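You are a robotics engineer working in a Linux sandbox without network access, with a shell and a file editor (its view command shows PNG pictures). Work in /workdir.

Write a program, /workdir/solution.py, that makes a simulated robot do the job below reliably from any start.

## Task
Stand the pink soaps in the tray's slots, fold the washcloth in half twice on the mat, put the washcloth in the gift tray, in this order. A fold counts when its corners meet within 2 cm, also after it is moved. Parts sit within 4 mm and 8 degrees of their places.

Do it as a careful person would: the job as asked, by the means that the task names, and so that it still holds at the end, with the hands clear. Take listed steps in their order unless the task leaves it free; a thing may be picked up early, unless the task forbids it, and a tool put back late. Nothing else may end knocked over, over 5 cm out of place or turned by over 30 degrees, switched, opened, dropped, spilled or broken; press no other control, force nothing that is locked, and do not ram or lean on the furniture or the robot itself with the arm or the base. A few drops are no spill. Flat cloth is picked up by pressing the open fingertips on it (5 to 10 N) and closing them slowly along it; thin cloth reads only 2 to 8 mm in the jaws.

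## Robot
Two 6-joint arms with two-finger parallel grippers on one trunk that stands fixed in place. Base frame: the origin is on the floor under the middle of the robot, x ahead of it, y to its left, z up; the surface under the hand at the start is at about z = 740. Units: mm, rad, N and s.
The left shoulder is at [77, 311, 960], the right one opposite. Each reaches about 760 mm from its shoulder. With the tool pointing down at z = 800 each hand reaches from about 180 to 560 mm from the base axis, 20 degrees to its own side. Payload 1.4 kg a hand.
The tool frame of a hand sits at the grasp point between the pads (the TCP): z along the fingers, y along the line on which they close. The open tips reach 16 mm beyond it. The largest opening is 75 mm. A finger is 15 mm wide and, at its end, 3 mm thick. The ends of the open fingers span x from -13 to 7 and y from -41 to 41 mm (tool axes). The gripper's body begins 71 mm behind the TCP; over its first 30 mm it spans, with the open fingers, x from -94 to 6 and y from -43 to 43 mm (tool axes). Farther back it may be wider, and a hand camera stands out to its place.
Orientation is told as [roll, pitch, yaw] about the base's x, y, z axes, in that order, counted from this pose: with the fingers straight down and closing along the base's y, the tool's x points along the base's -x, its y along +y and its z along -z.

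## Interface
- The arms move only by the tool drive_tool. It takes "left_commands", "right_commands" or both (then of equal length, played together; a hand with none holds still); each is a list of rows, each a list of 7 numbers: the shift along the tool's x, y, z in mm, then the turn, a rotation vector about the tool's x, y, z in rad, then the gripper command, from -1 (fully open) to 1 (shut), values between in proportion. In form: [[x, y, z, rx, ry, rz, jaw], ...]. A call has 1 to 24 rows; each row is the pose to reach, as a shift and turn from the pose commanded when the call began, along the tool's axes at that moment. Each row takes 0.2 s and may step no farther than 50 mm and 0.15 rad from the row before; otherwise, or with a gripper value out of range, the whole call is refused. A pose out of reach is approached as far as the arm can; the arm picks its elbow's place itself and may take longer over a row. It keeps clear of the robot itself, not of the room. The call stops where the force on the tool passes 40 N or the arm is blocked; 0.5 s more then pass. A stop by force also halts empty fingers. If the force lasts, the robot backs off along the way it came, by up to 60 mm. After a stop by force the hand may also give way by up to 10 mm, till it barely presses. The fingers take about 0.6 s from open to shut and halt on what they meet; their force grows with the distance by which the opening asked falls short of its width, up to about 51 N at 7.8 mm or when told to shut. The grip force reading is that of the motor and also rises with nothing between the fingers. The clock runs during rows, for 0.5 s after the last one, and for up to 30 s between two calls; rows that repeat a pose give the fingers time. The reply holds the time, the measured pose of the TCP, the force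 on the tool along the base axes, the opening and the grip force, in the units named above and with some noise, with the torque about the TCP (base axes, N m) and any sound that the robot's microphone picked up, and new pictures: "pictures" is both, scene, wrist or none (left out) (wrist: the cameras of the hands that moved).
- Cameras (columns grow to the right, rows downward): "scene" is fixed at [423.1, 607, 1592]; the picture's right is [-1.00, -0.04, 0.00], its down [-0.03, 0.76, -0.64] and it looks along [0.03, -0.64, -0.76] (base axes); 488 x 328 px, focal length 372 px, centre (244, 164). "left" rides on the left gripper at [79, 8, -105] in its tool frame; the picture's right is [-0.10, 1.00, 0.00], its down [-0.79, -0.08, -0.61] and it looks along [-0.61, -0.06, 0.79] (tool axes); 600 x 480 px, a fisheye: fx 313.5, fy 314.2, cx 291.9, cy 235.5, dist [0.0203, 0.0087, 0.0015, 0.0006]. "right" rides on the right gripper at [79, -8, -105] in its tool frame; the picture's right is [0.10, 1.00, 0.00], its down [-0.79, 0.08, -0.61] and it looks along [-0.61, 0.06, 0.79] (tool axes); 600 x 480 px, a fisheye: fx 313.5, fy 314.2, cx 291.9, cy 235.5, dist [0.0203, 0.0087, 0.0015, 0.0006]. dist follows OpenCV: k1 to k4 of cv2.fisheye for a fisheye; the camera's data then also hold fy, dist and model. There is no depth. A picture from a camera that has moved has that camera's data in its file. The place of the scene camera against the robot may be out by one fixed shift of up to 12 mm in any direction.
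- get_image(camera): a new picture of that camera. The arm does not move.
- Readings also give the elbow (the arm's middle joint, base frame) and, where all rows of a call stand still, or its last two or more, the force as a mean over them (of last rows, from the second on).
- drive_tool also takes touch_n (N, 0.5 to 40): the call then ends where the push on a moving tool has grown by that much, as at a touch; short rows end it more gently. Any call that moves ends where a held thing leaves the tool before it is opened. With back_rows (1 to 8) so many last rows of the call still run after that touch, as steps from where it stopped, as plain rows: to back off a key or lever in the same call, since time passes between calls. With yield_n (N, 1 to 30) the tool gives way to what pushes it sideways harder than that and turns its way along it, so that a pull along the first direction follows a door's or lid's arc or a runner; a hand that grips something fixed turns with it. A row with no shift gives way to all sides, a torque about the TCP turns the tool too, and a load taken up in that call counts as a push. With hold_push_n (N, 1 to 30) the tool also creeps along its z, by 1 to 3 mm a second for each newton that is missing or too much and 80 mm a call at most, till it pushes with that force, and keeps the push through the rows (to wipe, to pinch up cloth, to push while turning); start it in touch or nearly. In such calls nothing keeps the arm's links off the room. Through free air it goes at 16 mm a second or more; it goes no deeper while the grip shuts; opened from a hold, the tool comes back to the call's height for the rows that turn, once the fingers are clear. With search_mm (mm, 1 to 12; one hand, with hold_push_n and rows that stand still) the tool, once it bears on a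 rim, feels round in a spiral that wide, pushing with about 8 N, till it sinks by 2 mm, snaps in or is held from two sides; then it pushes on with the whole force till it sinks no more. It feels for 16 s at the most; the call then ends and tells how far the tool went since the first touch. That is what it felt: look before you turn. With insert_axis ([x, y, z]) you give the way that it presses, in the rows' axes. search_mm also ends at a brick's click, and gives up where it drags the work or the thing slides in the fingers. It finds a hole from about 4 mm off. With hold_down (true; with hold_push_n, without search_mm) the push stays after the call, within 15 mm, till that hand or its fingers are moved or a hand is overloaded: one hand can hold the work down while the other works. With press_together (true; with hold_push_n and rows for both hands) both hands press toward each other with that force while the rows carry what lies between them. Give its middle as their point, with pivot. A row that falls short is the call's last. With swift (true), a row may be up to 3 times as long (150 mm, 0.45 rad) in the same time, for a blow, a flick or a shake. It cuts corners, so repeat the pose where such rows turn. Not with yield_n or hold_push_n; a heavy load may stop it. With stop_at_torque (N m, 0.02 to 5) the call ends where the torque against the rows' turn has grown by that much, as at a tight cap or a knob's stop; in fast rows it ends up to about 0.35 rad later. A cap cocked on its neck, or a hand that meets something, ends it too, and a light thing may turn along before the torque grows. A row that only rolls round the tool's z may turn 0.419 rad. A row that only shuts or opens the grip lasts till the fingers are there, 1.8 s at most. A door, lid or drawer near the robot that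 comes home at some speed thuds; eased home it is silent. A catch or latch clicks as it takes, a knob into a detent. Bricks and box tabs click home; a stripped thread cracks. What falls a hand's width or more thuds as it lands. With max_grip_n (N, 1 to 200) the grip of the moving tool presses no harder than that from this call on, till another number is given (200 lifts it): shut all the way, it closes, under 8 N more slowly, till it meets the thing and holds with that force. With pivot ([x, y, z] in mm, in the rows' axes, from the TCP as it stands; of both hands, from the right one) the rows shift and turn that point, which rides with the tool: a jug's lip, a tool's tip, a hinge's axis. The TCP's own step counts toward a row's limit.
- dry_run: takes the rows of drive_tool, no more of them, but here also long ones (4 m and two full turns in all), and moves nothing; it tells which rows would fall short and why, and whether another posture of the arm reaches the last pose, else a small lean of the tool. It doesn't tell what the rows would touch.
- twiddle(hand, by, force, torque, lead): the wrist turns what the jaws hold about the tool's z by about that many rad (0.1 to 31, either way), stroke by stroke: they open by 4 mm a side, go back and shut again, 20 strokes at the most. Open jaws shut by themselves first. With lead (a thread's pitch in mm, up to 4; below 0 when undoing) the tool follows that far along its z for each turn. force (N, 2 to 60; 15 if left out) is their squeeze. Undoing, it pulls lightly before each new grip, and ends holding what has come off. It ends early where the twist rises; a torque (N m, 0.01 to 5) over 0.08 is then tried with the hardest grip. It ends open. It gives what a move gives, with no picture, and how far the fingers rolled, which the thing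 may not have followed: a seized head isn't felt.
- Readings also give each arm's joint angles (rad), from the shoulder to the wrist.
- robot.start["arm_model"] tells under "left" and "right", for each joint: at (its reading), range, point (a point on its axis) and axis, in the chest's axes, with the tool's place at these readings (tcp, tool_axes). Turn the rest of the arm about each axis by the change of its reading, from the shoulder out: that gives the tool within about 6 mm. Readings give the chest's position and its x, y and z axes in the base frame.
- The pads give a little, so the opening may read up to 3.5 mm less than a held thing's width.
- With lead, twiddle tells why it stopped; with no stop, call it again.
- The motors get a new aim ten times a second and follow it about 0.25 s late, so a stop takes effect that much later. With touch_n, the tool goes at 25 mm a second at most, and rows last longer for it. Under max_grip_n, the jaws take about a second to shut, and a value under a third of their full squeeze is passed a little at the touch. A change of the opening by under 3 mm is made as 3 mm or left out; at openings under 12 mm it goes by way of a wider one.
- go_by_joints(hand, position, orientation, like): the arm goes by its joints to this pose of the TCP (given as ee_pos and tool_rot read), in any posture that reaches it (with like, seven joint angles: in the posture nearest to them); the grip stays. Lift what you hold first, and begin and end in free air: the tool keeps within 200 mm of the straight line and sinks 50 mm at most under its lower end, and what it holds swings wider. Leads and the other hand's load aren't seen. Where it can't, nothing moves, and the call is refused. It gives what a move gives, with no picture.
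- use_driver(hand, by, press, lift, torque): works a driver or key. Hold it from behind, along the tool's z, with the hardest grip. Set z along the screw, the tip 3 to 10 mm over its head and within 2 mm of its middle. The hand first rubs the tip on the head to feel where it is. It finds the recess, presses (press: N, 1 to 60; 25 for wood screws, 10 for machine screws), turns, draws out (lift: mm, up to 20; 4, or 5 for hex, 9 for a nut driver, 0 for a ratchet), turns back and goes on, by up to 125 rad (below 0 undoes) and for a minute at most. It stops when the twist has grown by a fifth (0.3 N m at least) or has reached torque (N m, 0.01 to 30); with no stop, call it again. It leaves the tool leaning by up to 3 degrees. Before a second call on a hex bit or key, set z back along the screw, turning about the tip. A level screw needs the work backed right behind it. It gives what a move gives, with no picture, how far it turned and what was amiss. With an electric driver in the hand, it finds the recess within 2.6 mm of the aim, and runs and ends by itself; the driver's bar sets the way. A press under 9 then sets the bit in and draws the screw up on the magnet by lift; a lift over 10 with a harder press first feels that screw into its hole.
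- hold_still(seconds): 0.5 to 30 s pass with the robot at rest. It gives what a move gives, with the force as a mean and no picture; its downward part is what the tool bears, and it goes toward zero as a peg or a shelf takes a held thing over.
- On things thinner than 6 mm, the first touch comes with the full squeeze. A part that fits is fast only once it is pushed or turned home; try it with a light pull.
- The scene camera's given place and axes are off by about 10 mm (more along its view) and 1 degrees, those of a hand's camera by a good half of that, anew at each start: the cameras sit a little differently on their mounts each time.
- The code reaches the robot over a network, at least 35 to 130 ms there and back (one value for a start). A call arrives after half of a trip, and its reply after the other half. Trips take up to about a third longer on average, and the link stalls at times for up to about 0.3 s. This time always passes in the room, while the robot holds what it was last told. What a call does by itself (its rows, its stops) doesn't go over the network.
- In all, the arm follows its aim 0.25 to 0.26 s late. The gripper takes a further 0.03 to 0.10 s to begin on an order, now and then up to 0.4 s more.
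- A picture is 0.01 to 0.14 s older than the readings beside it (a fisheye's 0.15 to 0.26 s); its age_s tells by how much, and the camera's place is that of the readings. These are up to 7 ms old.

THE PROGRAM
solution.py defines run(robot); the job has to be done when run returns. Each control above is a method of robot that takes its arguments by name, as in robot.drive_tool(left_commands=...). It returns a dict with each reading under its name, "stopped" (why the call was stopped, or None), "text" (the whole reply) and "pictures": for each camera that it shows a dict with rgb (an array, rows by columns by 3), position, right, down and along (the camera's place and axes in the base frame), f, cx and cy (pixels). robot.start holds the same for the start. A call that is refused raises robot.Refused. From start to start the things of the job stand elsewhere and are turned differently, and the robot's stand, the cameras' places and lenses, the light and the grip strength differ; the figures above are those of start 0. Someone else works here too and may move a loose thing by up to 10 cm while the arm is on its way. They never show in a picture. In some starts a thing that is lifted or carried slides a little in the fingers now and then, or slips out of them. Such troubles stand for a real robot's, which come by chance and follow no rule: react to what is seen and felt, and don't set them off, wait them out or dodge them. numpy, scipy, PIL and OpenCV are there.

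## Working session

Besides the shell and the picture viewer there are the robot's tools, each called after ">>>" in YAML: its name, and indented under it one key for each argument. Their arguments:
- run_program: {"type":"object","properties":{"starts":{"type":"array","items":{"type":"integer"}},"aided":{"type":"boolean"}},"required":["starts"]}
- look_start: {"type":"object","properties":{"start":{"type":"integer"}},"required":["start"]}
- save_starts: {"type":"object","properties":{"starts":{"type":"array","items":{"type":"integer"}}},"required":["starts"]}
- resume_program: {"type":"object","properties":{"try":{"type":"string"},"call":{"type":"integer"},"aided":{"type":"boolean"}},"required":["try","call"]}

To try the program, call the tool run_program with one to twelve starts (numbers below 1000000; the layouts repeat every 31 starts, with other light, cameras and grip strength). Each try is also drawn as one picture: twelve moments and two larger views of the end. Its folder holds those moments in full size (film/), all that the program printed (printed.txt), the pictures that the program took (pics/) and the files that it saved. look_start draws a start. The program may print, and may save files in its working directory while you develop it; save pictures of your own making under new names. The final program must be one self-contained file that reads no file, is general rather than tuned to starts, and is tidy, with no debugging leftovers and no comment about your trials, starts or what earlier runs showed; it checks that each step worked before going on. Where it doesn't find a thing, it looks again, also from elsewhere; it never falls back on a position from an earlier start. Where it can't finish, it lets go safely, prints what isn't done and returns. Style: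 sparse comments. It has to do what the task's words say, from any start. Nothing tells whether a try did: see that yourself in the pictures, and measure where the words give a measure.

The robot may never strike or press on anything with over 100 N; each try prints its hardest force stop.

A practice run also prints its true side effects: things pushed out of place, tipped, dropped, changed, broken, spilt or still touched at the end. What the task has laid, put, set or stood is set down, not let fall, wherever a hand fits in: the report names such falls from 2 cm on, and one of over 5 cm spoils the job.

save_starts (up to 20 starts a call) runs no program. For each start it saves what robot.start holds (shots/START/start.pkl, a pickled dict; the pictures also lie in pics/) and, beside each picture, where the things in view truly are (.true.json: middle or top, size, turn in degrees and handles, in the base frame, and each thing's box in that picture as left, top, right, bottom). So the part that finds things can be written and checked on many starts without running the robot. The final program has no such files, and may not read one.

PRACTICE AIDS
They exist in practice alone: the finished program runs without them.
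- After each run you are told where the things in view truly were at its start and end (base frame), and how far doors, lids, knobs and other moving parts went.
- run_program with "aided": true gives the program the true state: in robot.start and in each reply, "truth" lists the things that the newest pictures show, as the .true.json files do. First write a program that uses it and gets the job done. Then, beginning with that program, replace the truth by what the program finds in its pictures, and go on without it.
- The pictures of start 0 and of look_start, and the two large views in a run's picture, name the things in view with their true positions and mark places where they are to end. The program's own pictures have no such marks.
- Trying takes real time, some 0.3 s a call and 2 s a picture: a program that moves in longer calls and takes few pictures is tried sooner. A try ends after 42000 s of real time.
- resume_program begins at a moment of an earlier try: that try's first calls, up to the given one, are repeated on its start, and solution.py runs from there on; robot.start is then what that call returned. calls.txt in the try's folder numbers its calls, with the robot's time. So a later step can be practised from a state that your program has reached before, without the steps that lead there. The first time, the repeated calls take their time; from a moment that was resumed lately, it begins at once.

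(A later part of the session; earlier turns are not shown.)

```bash
cd /workdir; cat src/c_robot.py
```

```text
# ---------------------------------------------------------------- the arms

JOINT_LAG = np.array([3.7, 10.0, 5.5, 4.0, 5.5, 6.0]) * 1e-3
OPEN_TIPS = np.array([[5.7, -39.0, 13.5], [5.7, 39.0, 13.5]])
# An arm's errors: shift and turn of its base, joint offsets, shift and turn of its camera, play of its first joint.
ERROR_SIGMAS = np.r_[12, 6, 4, [0.012] * 3, 0.01, 0.02, 0.02, 0.05, 0.015, 0.04, [6] * 3, [0.009] * 3, 0.003]
HAND_BALLS = np.array([[-3, 0, 0, 16], [-15, 0, -25, 28], [-28, 0, -55, 40], [-24, 0, -88, 44], [-64, 0, -88, 44],
                       [-44, 0, -125, 42], [-44, 0, -166, 38], [20, 0, -105, 16], [50, 0, -105, 16], [80, 0, -105, 24]], float)


def pose_of(vector):
    return vector[:3], rot(vector[3:6])


class Arm:
    """One arm. Joint angles are as the motors read them, poses are where the hand truly is."""

    def __init__(self, name, start):
        self.name, self.side = name, SIDE[name]
        self.errors = np.zeros(len(ERROR_SIGMAS))
        self.way = np.zeros(6)
        self.white = self.hidden = self.tips = None
        self.read(start)
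        self.jaw = self.width
        self.mounts = []

    def read(self, reply):
        q = np.delete(reply[self.name + "_joint angles"], 2)
        roll, pitch, yaw = reply[self.name + "_tool_rot"]
        (p, R), points, axes = chain(self.side, q)
        miss = np.r_[reply[self.name + "_ee_pos"] - p, rotvec(rot_z(yaw) @ rot_y(pitch) @ rot_x(roll) @ TOOL_DOWN @ R.T)]
        weight = np.repeat([1 / 0.1, 1 / 0.0015], 3)
        J = np.vstack([np.cross(axes, p - points).T, axes.T]) * weight[:, None]
        self.q = q + np.linalg.solve(J.T @ J + np.eye(6) / 0.0008 ** 2, J.T @ (miss * weight))
        self.width = reply[self.name + "_width"]
        self.force = np.array(reply.get(self.name + "_mean force", reply[self.name + "_force"]), float)

    def base_error(self):
        shift, turn = pose_of(self.errors)
        return arm_base(self.side) + shift - turn @ arm_base(self.side), turn

    def offsets(self, way):
        return self.errors[6:12] + np.r_[self.errors[18] * way, np.zeros(5)]

    def pose_at(self, q, way=0.0):
        return compose(self.base_error(), chain(self.side, q + self.offsets(way))[0])

    @property
    def pose(self):
        return self.pose_at(self.q, self.way[0])

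    def joints(self, pose, way=0.0):
        q = solve_joints(self.side, compose(inverse(self.base_error()), pose))
        return None if q is None else q - self.offsets(way)

    def margin(self, pose):
        return joint_margin(self.joints(pose))

    def body(self, q):
        """Balls that cover the arm, the hand and its camera: centres and radii."""
        tool, joints, _ = chain(self.side, q)
        links = [np.linspace(a, b, n) for a, b, n in zip(joints[1:], joints[2:], (5, 7, 3))]
        centres = np.vstack(links + [to_world(tool, HAND_BALLS[:, :3])])
        return to_world(self.base_error(), centres), np.r_[[45] * 5, [38] * 10, HAND_BALLS[:, 3]]

    def mount(self):
        shifts, turns = zip(*self.mounts)
        return np.mean(shifts, axis=0), rot(np.mean([rotvec(R @ turns[0].T) for R in turns], axis=0)) @ turns[0]

    def eye(self):
        """The camera's pose in the tool's frame."""
        return compose(self.mount(), pose_of(self.errors[12:18]))

    def camera_pose(self, given, q, way):
        on_tool = compose(inverse(chain(self.side, q)[0]), given)
        return compose(self.pose_at(q, way), compose(on_tool, pose_of(self.errors[12:18])))

    def error_twists(self, camera, q, way, about):
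        """How a point that rides with the camera moves with each of the arm's errors."""
        _, points, axes = chain(self.side, q + self.offsets(way))
        joints = [twist(a, p, about) for a, p in zip(axes, points)]
        base = frame_twists((arm_base(self.side), np.eye(3)), about)
        return np.array(base + joints + frame_twists(camera, about) + [way * joints[0]]).T

    def rows(self, path, jaws):
        """drive_tool rows for a joint path, led ahead by what friction holds the joints back."""
        back = inverse(chain(self.side, self.q + JOINT_LAG * self.way)[0])
        rows, last = [], self.q
        for q, jaw in zip(path, jaws):
            self.way = np.clip(self.way + (q - last) / 0.0015, -1, 1)
            p, R = compose(back, chain(self.side, q + JOINT_LAG * self.way)[0])
            rows.append([*p, *rotvec(R), jaw_command(jaw)])
            last = q
        return rows


def jaw_command(width):
    return float(np.clip(1 - 2 * width / FULL_OPENING, -1, 1))


def pace(paths, step):
    """Resample joint paths of equal length into rows of at most step mm that ease in and out."""
    effort = np.zeros(len(next(iter(paths.values()))) - 1)
    for arm, path in paths.items():
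        poses = [chain(arm.side, q)[0] for q in path]
        for i, (a, b) in enumerate(zip(poses, poses[1:])):
            turn = max(norm(rotvec(b[1] @ a[1].T)), np.abs(path[i + 1] - path[i]).max())
            effort[i] = max(effort[i], norm(b[0] - a[0]) / step, turn / min(0.11, 0.006 * step), 1e-6)
    done = np.r_[0, np.cumsum(effort)]
    speeds = np.ones(int(np.ceil(done[-1] + (1.0 if done[-1] > 2.5 else 0))))
    speeds[[0, -1]] = 0.5
    marks = np.cumsum(speeds) / speeds.sum() * done[-1]
    return {arm: np.array([np.interp(marks, done, joint) for joint in np.transpose(path)]).T for arm, path in paths.items()}


class Rig:
    """The robot's two arms and three cameras."""

    def __init__(self, robot):
        self.robot = robot
        self.left, self.right = self.arms = [Arm(name, robot.start) for name in SIDE]
        self.scene_pose = given_pose(self.picture("scene"))
        self.scene_white = None
        for arm in self.arms:
            arm.mounts.append(compose(inverse(chain(arm.side, arm.q)[0]), given_pose(self.picture(arm.name))))

    def other(self, arm):
        return self.left if arm is self.right else self.right

    def gap(self, joints):
        """The room between the two arms at these joint angles; an arm that isn't named stays where it is."""
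        (a, radii), (b, _) = (arm.body(joints.get(arm, arm.q)) for arm in self.arms)
        return (norm(a[:, None] - b) - radii[:, None] - radii).min()

    def call(self, control, **arguments):
        reply = getattr(self.robot, control)(**arguments)
        _T['n'] += 1; _T['t'] = reply.get('time_s', _T['t']); _T['truth'] = reply.get('truth') or _T.get('truth')  #dev
        if reply['stopped'] or 'reach' in reply['text'] or 'sound' in reply['text']: note('  !', [l for l in reply['text'].split('\n') if not l.startswith(('left_', 'right_', 'chest', 'time', 'left joints', 'right joints'))])  #dev
        if "left_ee_pos" in reply:
            for arm in self.arms:
                arm.read(reply)
        return reply

    def play(self, paths, jaws=None, **options):
        """Play joint rows, with an opening for each if given; False if the robot stopped on the way."""
        count = len(next(iter(paths.values())))
        size = int(np.ceil(count / np.ceil(count / 24)))
        for first in range(0, count, size):
            part, commands = slice(first, first + size), {}
            for arm, path in paths.items():
                widths = (jaws or {}).get(arm, [arm.jaw] * count)[part]
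                commands[arm.name + "_commands"] = arm.rows(path[part], widths)
                arm.jaw = widths[-1]
            if self.call("drive_tool", **commands, **options)["stopped"]:
                return False
        return True

    def nudge(self, shifts, jaws=None, **options):
        """Rows that shift the commanded poses along the base axes, whatever the hands have got to."""
        commands = {}
        for arm, rows in shifts.items():
            widths = (jaws or {}).get(arm, [arm.jaw] * len(rows))
            commands[arm.name + "_commands"] = [[*(np.asarray(s, float) @ arm.pose[1]), 0, 0, 0, jaw_command(w)] for s, w in zip(rows, widths)]
            arm.jaw = widths[-1]
        return self.call("drive_tool", **commands, **options)

    def set_jaws(self, widths, rows=3, **options):
        """Bring the openings to these widths evenly over so many rows."""
        jaws = {arm: np.r_[np.linspace(max(arm.jaw, arm.width), w, rows + 1)[1:], w] for arm, w in widths.items()}
        return self.nudge({arm: np.zeros((rows + 1, 3)) for arm in widths}, jaws, **options)

    def follow(self, routes, step=25.0, **options):
        """Move the hands in straight lines through lists of poses of equal length."""
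        paths = {}
        for arm, poses in routes.items():
            stops = [arm.pose] + list(poses)
            dense = [blend(a, b, t) for a, b in zip(stops, stops[1:]) for t in np.linspace(0, 1, 9)[1:]]
            path = [arm.joints(pose) for pose in dense]
            if min(map(joint_margin, path)) < -0.1:
                raise Trouble("a place is out of the %s arm's reach" % arm.name)
            way = np.sign(path[-1][0] - arm.q[0]) if abs(path[-1][0] - arm.q[0]) > 0.004 else arm.way[0]
            path[-1] = arm.joints(dense[-1], way)
            paths[arm] = np.array([arm.q] + path)
        return self.play(pace(paths, step), **options)

    def settle(self, goals, tolerance=1.0, tries=4):
        """Creep up on poses till the readings agree with them."""
        for _ in range(tries):
            off = {arm: pose for arm, pose in goals.items()
                   if max(norm(arm.pose[0] - pose[0]), 60 * norm(rotvec(arm.pose[1] @ pose[1].T))) > tolerance}
            if not off or not self.follow({arm: [pose] for arm, pose in off.items()}):
                break

    def swing(self, goals, floor=850.0, jaws=None):
        """Travel by the joints, in an arc where the straight way would bring a hand or its camera below floor."""
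        t = np.linspace(0, 1, 25)[:, None]
        paths = {}
        for arm, q in goals.items():
            def lowest(joints):
                return to_world(arm.pose_at(joints), [[0, 0, 0], arm.eye()[0] + [0, 0, 5], [-94, 0, -71]])[:, 2].min()

            limit = min(floor, lowest(arm.q) - 2, lowest(q) - 2)
            for arc in np.arange(0, 0.8, 0.04):
                paths[arm] = arm.q + t * (q - arm.q) - arc * np.sin(np.pi * t) * [0, 1, 0, 0, 0, 0]
                if min(map(lowest, paths[arm])) >= limit:
                    break
        for arm, width in (jaws or {}).items():
            arm.jaw = width
        return self.play(pace(paths, 36.0))

    def rest_joints(self, arm):
        yaw = 0.45 * arm.side
        return solve_joints(arm.side, (arm_base(arm.side) + rot_z(yaw) @ [200, 0, 40], hand_turn(yaw, 0.15)))

    def park(self, *arms):
        goals = {arm: self.rest_joints(arm) for arm in arms if np.abs(arm.q - self.rest_joints(arm)).max() > 0.1}
        if goals:
            self.swing(goals, 880)

    def picture(self, camera):
        return self.call("get_image", camera=camera)["pictures"][camera]

    def view(self, arm):
        picture = self.picture(arm.name)
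        pose = arm.camera_pose(given_pose(picture), arm.q, arm.way[0])
        return View(picture, pose, arm.white, self.hidden_by_fingers(arm, picture, pose))

    def hidden_by_fingers(self, arm, picture, pose):
        if arm.hidden is None:
            return None
        hidden = arm.hidden.astype(np.uint8)
        lens = View(picture, arm.eye(), arm.white)
        hidden[:int(lens.project([0, 0, -68])[1]) - 25] = 0
        for sign in (-1, 1):
            gap = max(arm.width, 0) / 2
            corners = [[x, sign * (gap + thick), z] for z, xs, thicks in FINGER_SECTIONS for x in xs for thick in thicks]
            edges = [np.linspace(a, b, 6) for a, b in itertools.combinations(np.array(corners, float), 2)]
            cv2.fillConvexPoly(hidden, cv2.convexHull(np.int32(lens.project(np.vstack(edges)))), 1)
        return cv2.dilate(hidden, disc(2)) > 0

    def scene_view(self):
        return View(self.picture("scene"), self.scene_pose, self.scene_white)


FINGER_SECTIONS = ((FINGER_REACH, (-8, 7), (0, 3)), (-68, (-70, 7), (0, 19)))


# ---------------------------------------------------------------- calibration

class Survey:
    """Finds the arms' and cameras' errors, and the mat, from how the mat looks at various poses of the hands."""

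    def __init__(self, rig):
        self.rig = rig
        self.sights = []
        self.mat = self.first_mat = None

    def run(self):
        rig = self.rig
        rig.set_jaws({arm: FULL_OPENING for arm in rig.arms}, 1)
        rig.park(*rig.arms)
        self.mat = self.first_mat = self.locate_mat()
        for arm in rig.arms:
            self.tour(arm)
            rig.park(arm)
        self.align_scene()
        return self.mat

    def locate_mat(self):
        rig = self.rig
        fit = find_mat(rig.scene_view())
        for arm, yaw in itertools.product(rig.arms, (0.6, 0.0)):
            if fit is None:
                turn = -arm.side * yaw
                rig.swing({arm: solve_joints(arm.side, (arm_base(arm.side) + rot_z(turn) @ [300, 0, 70], hand_turn(turn, 0.15)))})
                fit = find_mat(rig.view(arm))
                rig.park(arm)
        if fit is None:
            raise Trouble("the mat was not found")
        return at_height(fit.pose[0], MAT_Z), rot_z(heading(fit.pose[1][:, 0]))

    def outlooks(self, arm, count):
        """Joint angles, as unlike as possible, at which the camera has the mat in sight; in the order of a short tour."""
        random = np.random.default_rng(0)
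        options = []
        for _ in range(2500):
            yaw, lean, roll, height = random.uniform([-2, -0.35, -0.45, 885], [2, 0.75, 0.45, 1010])
            R = hand_turn(yaw - 0.6 * arm.side, lean) @ rot_x(roll)
            aim = R @ [-0.33, 0, 0.94]
            eye = self.mat[0] + [*random.uniform(-50, 50, 2), 0] - aim * (height + (R @ arm.eye()[0])[2] - MAT_Z) / -aim[2]
            pose = eye - R @ arm.eye()[0], R
            q = arm.joints(pose)
            if joint_margin(q) > 0.12 and aim[2] < -0.6 and eye[2] > 900 and pose[0][0] > 240 and abs(q[5]) < 1.5 and q[0] > -0.3:
                options.append(q)
        if len(options) < count:
            raise Trouble("the %s hand can't get a view of the mat" % arm.name)
        options = np.array(options)
        chosen = [options[norm(options - np.median(options, axis=0)).argmin()]]
        while len(chosen) < count:
            chosen.append(options[norm((options[:, None] - chosen) * [1.5, 1, 1, 1, 1.5, 0.6]).min(1).argmax()])
        order, left = [chosen[0]], chosen[1:]
        while left:
            order.append(left.pop(int(np.argmin([np.abs(q - order[-1]).max() for q in left]))))
        return order

    def tour(self, arm):
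        rig, shots = self.rig, []
        for q in self.outlooks(arm, 9):
            rig.swing({arm: q}, 875)
            picture = rig.picture(arm.name)
            shots.append((picture, arm.q, arm.way[0]))
            arm.mounts.append(compose(inverse(chain(arm.side, arm.q)[0]), given_pose(picture)))
        keep('tour_' + arm.name, shots)  #dev
        self.digest(arm, shots)

    def digest(self, arm, shots):
        views = [View(picture, given_pose(picture)) for picture, _, _ in shots]
        arm.white = np.median([view.white for view in views], axis=0)
        arm.tips, gripper = fingertips([view.grey / view.level for view in views])
        arm.hidden = cv2.dilate(gripper.astype(np.uint8), disc(2)) > 0
        arm.lens = views[0]
        for reaches in (None, (12, 8, 5, 3, 3)):
            self.sights = [sight for sight in self.sights if sight[0] is not arm]
            for picture, q, way in shots:
                view = View(picture, arm.camera_pose(given_pose(picture), q, way), arm.white, arm.hidden)
                fit = find_mat(view) if reaches is None else Fit([view], mat_model, self.mat, [8, 8, 8, 0.03, 0.03, 0.03], reaches)
                if fit is not None and fit.support >= 70 and norm(fit.pose[0] - self.mat[0]) < 90:
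                    self.sights.append((arm, given_pose(picture), q, way, compose(inverse(view.pose), fit.pose), fit.information))
                if reaches is None and sum(sight[0] is arm for sight in self.sights) >= 4:
                    break
            if sum(sight[0] is arm for sight in self.sights) < 4:
                raise Trouble("the %s hand's camera doesn't show the mat" % arm.name)
            self.solve()
        note(arm.name, 'errors', arm.errors[:3], np.degrees(arm.errors[3:12]), arm.errors[12:15], np.degrees(arm.errors[15:]), 'misfits', np.array(self.misfits), 'mat', self.mat[0], np.degrees(heading(self.mat[1][:, 0])))  #dev

    def solve(self):
        arms, size = self.rig.arms, len(ERROR_SIGMAS)
        prior = np.r_[ERROR_SIGMAS, ERROR_SIGMAS, 30, 30, 0.05] ** -2
        for iteration in range(10):
            drift = np.r_[arms[0].errors, arms[1].errors, (self.mat[0] - self.first_mat[0])[:2], rotvec(self.mat[1] @ self.first_mat[1].T)[2]]
            H, b = np.diag(prior), prior * drift
            self.misfits = []  #dev
            for arm, given, q, way, relative, information in self.sights:
                camera = arm.camera_pose(given, q, way)
                centre, R = compose(camera, relative)
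                miss = np.r_[centre - self.mat[0], rotvec(R @ self.mat[1].T)]
                miss[5] = wrap(miss[5], np.pi / 2)
                shake = np.array(frame_twists(camera, centre)).T * np.repeat([0.35, 0.0008], 3)
                W = np.linalg.inv(shake @ shake.T + 0.4 ** 2 * np.linalg.inv(information + np.diag(np.repeat([1e-4, 1.0], 3))))
                self.misfits.append(np.sqrt(miss @ W @ miss))  #dev
                W = W / (1 + miss @ W @ miss / (16 + 1e4 * 0.2 ** iteration))
                J = np.zeros((6, len(prior)))
                J[:, arms.index(arm) * size + np.arange(size)] = arm.error_twists(camera, q, way, centre)
                J[[0, 1, 5], [-3, -2, -1]] = -1
                H, b = H + J.T @ W @ J, b + J.T @ W @ miss
            for index, arm in enumerate(arms):
                if arm.tips is not None:
                    miss = self.tip_miss(arm, np.zeros(6))
                    J = np.zeros((4, len(prior)))
                    J[:, index * size + np.arange(12, 18)] = np.array([self.tip_miss(arm, 1e-4 * e) - miss for e in np.eye(6)]).T / 1e-4
                    weight = 0.3 / (1 + miss @ miss / (25 + 1e4 * 0.2 ** iteration))
                    H, b = H + weight * J.T @ J, b + weight * J.T @ miss
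            step = -np.linalg.solve(H, b)
            for index, arm in enumerate(arms):
                arm.errors = arm.errors + step[index * size:(index + 1) * size]
            self.mat = self.mat[0] + [*step[-3:-1], 0], rot_z(step[-1]) @ self.mat[1]

    def tip_miss(self, arm, change):
        arm.lens.pose = compose(arm.mount(), pose_of(arm.errors[12:18] + change))
        return (arm.lens.project(OPEN_TIPS) - arm.tips).ravel()

    def align_scene(self):
        view = self.rig.scene_view()
        fit = find_mat(view)
        self.rig.scene_white = view.white
        if fit is not None and norm(fit.pose[0] - self.mat[0]) < 90:
            self.rig.scene_pose = compose(self.mat, compose(inverse(fit.pose), view.pose))
```

```bash
cd /workdir; cat src/b_vision.py
```

```text
# ---------------------------------------------------------------- pictures

def sample(image, pixels):
    pixels = np.asarray(pixels, np.float32)
    shape = pixels.shape[:-1]
    out = cv2.remap(image, pixels.reshape(-1, shape[-1], 2), None, cv2.INTER_LINEAR,
                    borderMode=cv2.BORDER_CONSTANT, borderValue=0)
    return out.reshape(shape + image.shape[2:])


def disc(radius):
    return cv2.getStructuringElement(cv2.MORPH_ELLIPSE, (2 * int(radius) + 1,) * 2)


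def ramp(x, low, high):
    return np.clip((x - low) / (high - low), 0, 1).astype(np.float32)


def given_pose(picture):
    axes = np.array([picture["right"], picture["down"], picture["along"]], float).T
    return np.array(picture["position"], float), rot(rotvec(axes))


class Grid:
    """A level raster over the table, indexed by x and then y."""

    def __init__(self, centre, half, step):
        self.step = step
        self.origin = np.asarray(centre[:2], float) - half
        self.shape = tuple(np.round(2 * np.broadcast_to(half, 2) / step).astype(int) + 1)
        self.xy = self.origin + step * np.moveaxis(np.indices(self.shape), 0, -1)

    def points(self, z):
        return np.dstack([self.xy, np.broadcast_to(float(z), self.shape)])

    def place(self, index):
        return self.origin + self.step * np.asarray(index, float)

    def read(self, image, points):
        index = (np.asarray(points)[..., :2] - self.origin) / self.step
        return sample(image.astype(np.float32), np.atleast_2d(index[..., ::-1])).reshape(index.shape[:-1])

    def box(self, pose, half):
        local = to_local(pose, self.points(pose[0][2]))
        return (np.abs(local[..., :2]) <= half[:2]).all(-1)


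class View:
    """A picture with its camera's pose. red and blue are log colour ratios against green, zero on the table."""

    def __init__(self, picture, pose, white=None, hidden=None):
        self.pose = pose
        self.focal = np.array([picture["f"], picture.get("fy", picture["f"])], float)
        self.centre = np.array([picture["cx"], picture["cy"]], float)
        self.dist = picture.get("dist")
        rgb = picture["rgb"].astype(np.float32)
        smooth = np.log(cv2.GaussianBlur(rgb, (0, 0), 0.8) + 2)
        chroma = smooth[..., [0, 2]] - smooth[..., 1:2]
        self.rgb = cv2.GaussianBlur(rgb, (0, 0), 0.5)
        self.grey = self.rgb.mean(2)
        self.level = np.percentile(self.grey, 85)
        self.white = self.table_colour(chroma) if white is None else white
        self.red, self.blue = np.moveaxis((chroma - self.white).astype(np.float32), 2, 0)
        self.open = np.ones_like(self.grey) if hidden is None else (~hidden).astype(np.float32)
        self.open[self.grey < 0.06 * self.level] = 0
        self.lit = ramp(self.grey, 0.1 * self.level, 0.2 * self.level)

    def table_colour(self, chroma):
        pixels = self.project(Grid((500, -50), np.array([250, 450]), 8).points(TABLE_Z))
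        grey, colour = sample(self.grey, pixels).ravel(), sample(chroma, pixels).reshape(-1, 2)
        plain = (grey > 5) & (colour[:, 1] > -0.35) & (colour[:, 0] - colour[:, 1] < 0.45)
        return np.median(colour[plain & (grey >= np.percentile(grey[plain], 60))], axis=0)

    def bend(self, angle):
        k, s = self.dist, angle * angle
        return 1 + s * (k[0] + s * (k[1] + s * (k[2] + s * k[3])))

    def project(self, points):
        X = to_local(self.pose, points)
        if self.dist is None:
            return X[..., :2] / np.maximum(X[..., 2:], 1e-3) * self.focal + self.centre
        radius = norm(X[..., :2]) + 1e-9
        angle = np.arctan2(radius, X[..., 2])
        return X[..., :2] * (angle * self.bend(angle) / radius)[..., None] * self.focal + self.centre

    def rays(self, pixels):
        m = (np.asarray(pixels, float) - self.centre) / self.focal
        radius = norm(m) + 1e-9
        angle = np.arctan(radius)
        if self.dist is not None:
            for _ in range(8):
                angle = radius / self.bend(angle)
        local = np.concatenate([m * (np.sin(angle) / radius)[..., None], np.cos(angle)[..., None]], -1)
        return local @ self.pose[1].T

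    def on_plane(self, pixels, z):
        rays = self.rays(pixels)
        return self.pose[0] + rays * ((z - self.pose[0][2]) / np.minimum(rays[..., 2], -1e-3))[..., None]

    def look_up(self, image, points):
        return sample(image, self.project(points))

    def sees(self, points):
        return self.look_up(self.open, points) > 0.9

    def wood(self):
        hue = -self.blue / np.maximum(self.red, 0.02)
        return ramp(self.red, 0.1, 0.16) * ramp(hue, 0.8, 1.1) * ramp(-hue, -2.7, -2.3) * self.lit

    def yellow(self):
        return ramp(-self.blue, 0.22, 0.34) * ramp(-self.blue - 2.4 * self.red, -0.04, 0.04) * self.lit

    def green(self):
        return ramp(-self.red, 0.14, 0.22) * self.lit

    def pink(self):
        return ramp(self.red + 0.8 * self.blue, 0.05, 0.13) * ramp(self.red, 0.08, 0.14) * self.lit

    def plain(self):
        return ramp(-np.abs(self.red + 0.02), -0.13, -0.08) * ramp(-np.abs(self.blue), -0.18, -0.12) * self.lit


# ---------------------------------------------------------------- fitting outlines

def outline(corners, step, inset=2.0):
    """Points along a closed outline, and its direction at each."""
    points, directions = [], []
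    for a, b in zip(corners, np.roll(corners, -1, axis=0)):
        length = norm(b - a)
        along = np.linspace(inset, length - inset, max(int(length / step), 2))
        points.append(a + along[:, None] * (b - a) / length)
        directions.append(np.tile((b - a) / length, (len(along), 1)))
    return np.vstack(points), np.vstack(directions)


def level_outline(centre, half, step):
    """Points round a level rectangle, with the direction along it and the one out of it."""
    corners = np.array([[1, -1, 0], [1, 1, 0], [-1, 1, 0], [-1, -1, 0]]) * [half[0], half[1], 0] + centre
    points, along = outline(corners.astype(float), step, 2.5)
    return points, along, np.cross(along, UP)


def mat_model(eye):
    points, along, out = level_outline([0, 0, 0], [MAT_HALF] * 2, 6)
    points[((eye - points) * out).sum(1) > 0, 2] -= 1.5
    return [(points, along, out, is_mat_edge)]


def tray_model(eye):
    points, along, out = level_outline([0, 0, TRAY_HEIGHT], TRAY_HALF, 5)
    points[((eye - points) * out).sum(1) > 0, 2] = 0
    slots = [level_outline([SLOT_X, y, TRAY_HEIGHT], SLOT_HALF, 3) for y in SLOT_YS]
    return [(points, along, out, is_tray_edge), (*map(np.vstack, zip(*slots)), is_slot_edge)]


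def soap_model(eye):
    """The edges between a face that is turned to the eye and one that is not."""
    points, along, out = [], [], []
    for axis, a, b in itertools.product(range(3), (-1, 1), (-1, 1)):
        first, second, direction = np.roll(np.eye(3), -axis - 1, axis=0)
        middle = (a * first + b * second) * SOAP_HALF
        if (a * first @ (eye - middle) > 0) != (b * second @ (eye - middle) > 0):
            for t in np.arange(2 - SOAP_HALF[axis], SOAP_HALF[axis] - 1.9, 1.25):
                points.append(middle + t * direction)
                along.append(direction)
                out.append(a * first + b * second)
    return [(np.array(points), np.array(along), np.array(out), is_soap_edge)]


def is_mat_edge(inside, outside):
    ratio = np.log((outside.grey + 1e-3) / (inside.grey + 1e-3))
    return ((ratio > 0.2) & (ratio < 1.0) & (inside.grey > 0.22) & (np.abs(inside.red + 0.06) < 0.07)
            & (np.abs(inside.blue - 0.02) < 0.11) & (np.abs(outside.red) < 0.07) & (np.abs(outside.blue) < 0.12))


def is_wood(side):
    return (side.red > 0.12) & (side.blue < -0.9 * side.red) & (side.blue > -2.6 * side.red)


def is_tray_edge(inside, outside):
    return is_wood(inside) & (outside.red < 0.09) & (outside.blue > -0.17) & (outside.grey > 0.25)


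def is_slot_edge(inside, outside):
    return is_wood(outside) & (inside.red > 0.08) & (inside.blue < -0.6 * inside.red) & (outside.grey > 1.12 * inside.grey)


def is_soap_edge(inside, outside):
    pink_inside, pink_outside = (side.red + 0.8 * side.blue for side in (inside, outside))
    return (pink_inside > 0.07) & (pink_outside < 0.06) & (outside.soap < 0.5) & (outside.grey > 0.2) & (inside.grey > 0.15)


class Shades:
    def __init__(self, values):
        self.grey, self.red, self.blue, self.soap = np.moveaxis(values, -1, 0)


def soap_mask(view, distance):
    """The soaps with their pale stripes filled in, as seen from that far."""
    radius = np.clip(5.5 * view.focal[0] / distance, 2, 16)
    return cv2.morphologyEx(view.pink(), cv2.MORPH_CLOSE, disc(radius))


def trace_edges(view, layers, points, along, out, test, reach):
    """For each model point: the outward normal in the picture, the edge's offset along it, whether one was found."""
    pixels = view.project(points)
    tangent = unit(view.project(points + 0.5 * along) - pixels)
    normal = tangent[:, ::-1] * [1, -1]
    normal *= np.sign(((view.project(points + 0.5 * out) - pixels) * normal).sum(1))[:, None]
    line = pixels[:, None] + np.arange(-reach - 4, reach + 5)[None, :, None] * normal[:, None]
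    profile = [sum(sample(layer, line + s * tangent[:, None]) for s in (-1.2, 0, 1.2)) / 3 for layer in layers]
    colour, shades, clear = profile
    slope = norm(colour[:, 4:-2] - colour[:, 2:-4])
    before, here, after = slope[:, :-2], slope[:, 1:-1], slope[:, 2:]
    good = (here >= before) & (here > after) & (here > 0.3 * norm(colour[:, 7:-1] - colour[:, 1:-7]))
    good &= test(Shades(shades[:, 1:-7]), Shades(shades[:, 7:-1])) & (np.minimum(clear[:, 1:-7], clear[:, 7:-1]) > 0.99)
    offsets = np.arange(-reach, reach + 1)
    merit = good * here * np.exp(-(offsets / reach) ** 2)
    best = (np.arange(len(points)), merit.argmax(1))
    a, b, c = before[best], here[best], after[best]
    offset = offsets[best[1]] + np.clip(0.5 * (a - c) / np.minimum(a - 2 * b + c, -1e-9), -0.5, 0.5)
    return normal, offset, merit[best] > 0, clear[:, reach + 4] > 0.99


class Fit:
    """A model laid onto the edges in some views. The guess is trusted within sigmas along the given axes."""

    def __init__(self, views, model, guess, sigmas, reaches, axes=np.eye(3)):
        self.pose = guess
        turn = np.kron(np.eye(2), axes)
        prior = turn @ np.diag(np.asarray(sigmas, float) ** -2) @ turn.T
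        layers = []
        for view in views:
            soap = soap_mask(view, norm(view.pose[0] - guess[0])) if model is soap_model else 0 * view.grey
            layers.append((view.rgb, np.dstack([view.grey / view.level, view.red, view.blue, soap]).astype(np.float32), view.open))
        for reach in reaches:
            rows, offsets = self.measure(views, layers, model, reach)
            drift = np.r_[self.pose[0] - guess[0], rotvec(self.pose[1] @ guess[1].T)]
            step = np.zeros(6)
            for scale in (reach, reach / 2, reach / 4, reach / 6, reach / 8):
                weights = 1 / (1 + ((offsets - rows @ step) / max(scale, 0.5)) ** 2) / max(reach / 3, 1) ** 2
                self.information = rows.T @ (rows * weights[:, None])
                step = np.linalg.solve(self.information + prior, rows.T @ (weights * offsets) - prior @ drift)
            self.pose = self.pose[0] + step[:3], rot(step[3:]) @ self.pose[1]
        self.support = int((np.abs(offsets - rows @ step) < 1.0).sum())
        self.spread = np.sqrt(np.diag(np.linalg.inv(self.information + prior)))

    def measure(self, views, layers, model, reach):
        rows, offsets, self.in_sight = [], [], 0
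        self.marks = []  #dev
        for view, layer in zip(views, layers):
            for points, along, out, test in model(to_local(self.pose, view.pose[0])):
                points, along, out = to_world(self.pose, points), along @ self.pose[1].T, out @ self.pose[1].T
                normal, offset, found, in_sight = trace_edges(view, layer, points, along, out, test, reach)
                pixels = view.project(points)
                slope = np.stack([((view.project(points + 0.1 * e) - pixels) * normal).sum(1) for e in np.eye(3)], 1) / 0.1
                rows.append(np.hstack([slope, np.cross(points - self.pose[0], slope)])[found])
                offsets.append(offset[found])
                self.in_sight += int(in_sight.sum())
                self.marks.append((view, pixels, pixels + offset[:, None] * normal, found))  #dev
        return np.vstack(rows), np.concatenate(offsets)


# ---------------------------------------------------------------- finding things

WORK_AREA = ((470, -130), np.array([400, 640]))


def match_shape(grid, images, template, radius, turns):
    """The best score at each cell, and the turn that gives it. template(x, y) gives one weight map per image."""
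    span = np.arange(-int(radius / grid.step), int(radius / grid.step) + 1) * grid.step
    X, Y = np.meshgrid(span, span, indexing="ij")
    best, best_turn = np.full(grid.shape, -np.inf), np.zeros(grid.shape)
    for turn in turns:
        c, s = np.cos(turn), np.sin(turn)
        weights = template(c * X + s * Y, c * Y - s * X)
        score = sum(cv2.filter2D(image.astype(np.float32), -1, weight.astype(np.float32), borderType=cv2.BORDER_CONSTANT)
                    for image, weight in zip(images, weights))
        best_turn[score > best] = turn
        best = np.maximum(best, score)
    return best, best_turn


def share(region):
    return region / max(region.sum(), 1)


def box_distance(x, y, half):
    return np.maximum(np.abs(x) - half[0], np.abs(y) - half[1])


def peaks(grid, score, turn, z, count, apart):
    score = score.copy()
    for _ in range(count):
        index = np.unravel_index(score.argmax(), score.shape)
        yield score[index], (at_height(grid.place(index), z), rot_z(turn[index]))
        score[norm(grid.xy - grid.place(index)) < apart] = -np.inf


def find_mat(view):
    """The mat's fit in one view, its x axis leading away from the robot; None if it doesn't show."""
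    grid = Grid(*WORK_AREA, 6)
    points = grid.points(MAT_Z)
    plain = view.look_up(view.plain() * view.open, points)
    shade = np.log(np.maximum(view.look_up(view.grey, points), 1) / view.level)
    teal = plain * ramp(-view.look_up(cv2.blur(view.red, (5, 5)), points), 0.015, 0.04) * ramp(shade, -1.6, -1.3)
    bright = plain * ramp(shade, -0.65, -0.3)

    def template(x, y):
        d = box_distance(x, y, [MAT_HALF] * 2)
        inner, outer = share((d < 0) & (d > -20)), share((d > 0) & (d < 20))
        return inner - outer, outer - inner, 2 * share(d < 0)

    score, turn = match_shape(grid, [teal, bright, view.look_up(view.yellow(), points)], template, 275, np.arange(0, np.pi / 2, 0.05))
    fits = []
    for _, (centre, R) in peaks(grid, score, turn, MAT_Z, 3, 50):
        guess = centre, rot_z(heading(centre) + wrap(heading(R[:, 0]) - heading(centre), np.pi / 2))
        scale = view.focal[0] / norm(view.pose[0] - centre)
        reaches = [max(int(r * scale), 3) for r in (40, 28, 18, 10, 6, 3, 3)]
        fits.append(Fit([view], mat_model, guess, [30, 30, 25, 0.07, 0.07, 0.1], reaches))
    fit = max(fits, key=lambda f: f.support)
    return fit if fit.support >= 70 else None


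def find_tray(views):
    """The tray's fit in some views; None if it doesn't show."""
    grid = Grid(*WORK_AREA, 5)
    woods, darks, seen = [], [], []
    for view in views:
        wood, top = view.wood(), grid.points(TABLE_Z + TRAY_HEIGHT)
        covered = view.look_up(np.maximum(1 - view.lit * view.open, view.pink()), top)
        seen.append(view.look_up(np.ones_like(wood), top) * (1 - covered))
        woods.append(np.minimum(view.look_up(wood, top), view.look_up(np.maximum(wood, 1 - view.lit), grid.points(TABLE_Z + 3))))
        shade = np.log(view.look_up(view.grey, top) + 2)
        darks.append(ramp(cv2.morphologyEx(shade, cv2.MORPH_BLACKHAT, disc(4)), 0.1, 0.4) * view.look_up(np.maximum(wood, 1 - view.lit), top))
    total = np.maximum(sum(seen), 1)
    wood = sum(s * (2 * w - 1) for s, w in zip(seen, woods)) / total
    dark = sum(s * d for s, d in zip(seen, darks)) / total

    def template(x, y):
        d = box_distance(x, y, TRAY_HALF)
        slots = np.any([box_distance(x - SLOT_X, y - slot, SLOT_HALF) < 0 for slot in SLOT_YS], axis=0)
        return share(d < 0) - 0.7 * share((d > 0) & (d < 25)), share(slots) - share((d < 0) & (x > 55) & ~slots)

    score, turn = match_shape(grid, [wood, dark], template, 200, np.arange(0, 2 * np.pi, 0.07))
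    guesses = [compose(pose, (np.zeros(3), rot_z(flip))) for _, pose in peaks(grid, score, turn, TABLE_Z, 2, 80) for flip in (0, np.pi)]
    fit = max((Fit(views, tray_model, guess, [15, 15, 3, 0.015, 0.015, 0.1], (8, 5, 4, 3, 3)) for guess in guesses), key=lambda f: f.support)
    return fit if fit.support >= max(100, 0.3 * fit.in_sight) else None


def fingertips(greys):
    """The pixels of the two open fingertips and the mask of the gripper, from pictures at various poses."""
    grey = np.percentile(greys, 80, axis=0).astype(np.float32)
    local = cv2.GaussianBlur(cv2.dilate(grey, disc(45)), (0, 0), 10)
    dark = cv2.morphologyEx((grey < 0.5 * np.minimum(local, np.percentile(grey, 70))).astype(np.uint8), cv2.MORPH_OPEN, disc(1))
    labels, _ = ndimage.label(dark)
    height, width = grey.shape
    gripper = labels == np.bincount(labels[-60:, width // 3:2 * width // 3].ravel())[1:].argmax() + 1
    tips = []
    for first, last in ((width // 5, width // 2), (width // 2, 4 * width // 5)):
        top = np.nonzero(gripper[:, first:last].any(1))[0][0]
        rows, columns = np.nonzero(gripper[top:top + 4, first:last])
        tips.append([first + columns.mean(), top + rows.mean()])
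    return np.array(tips), gripper
```

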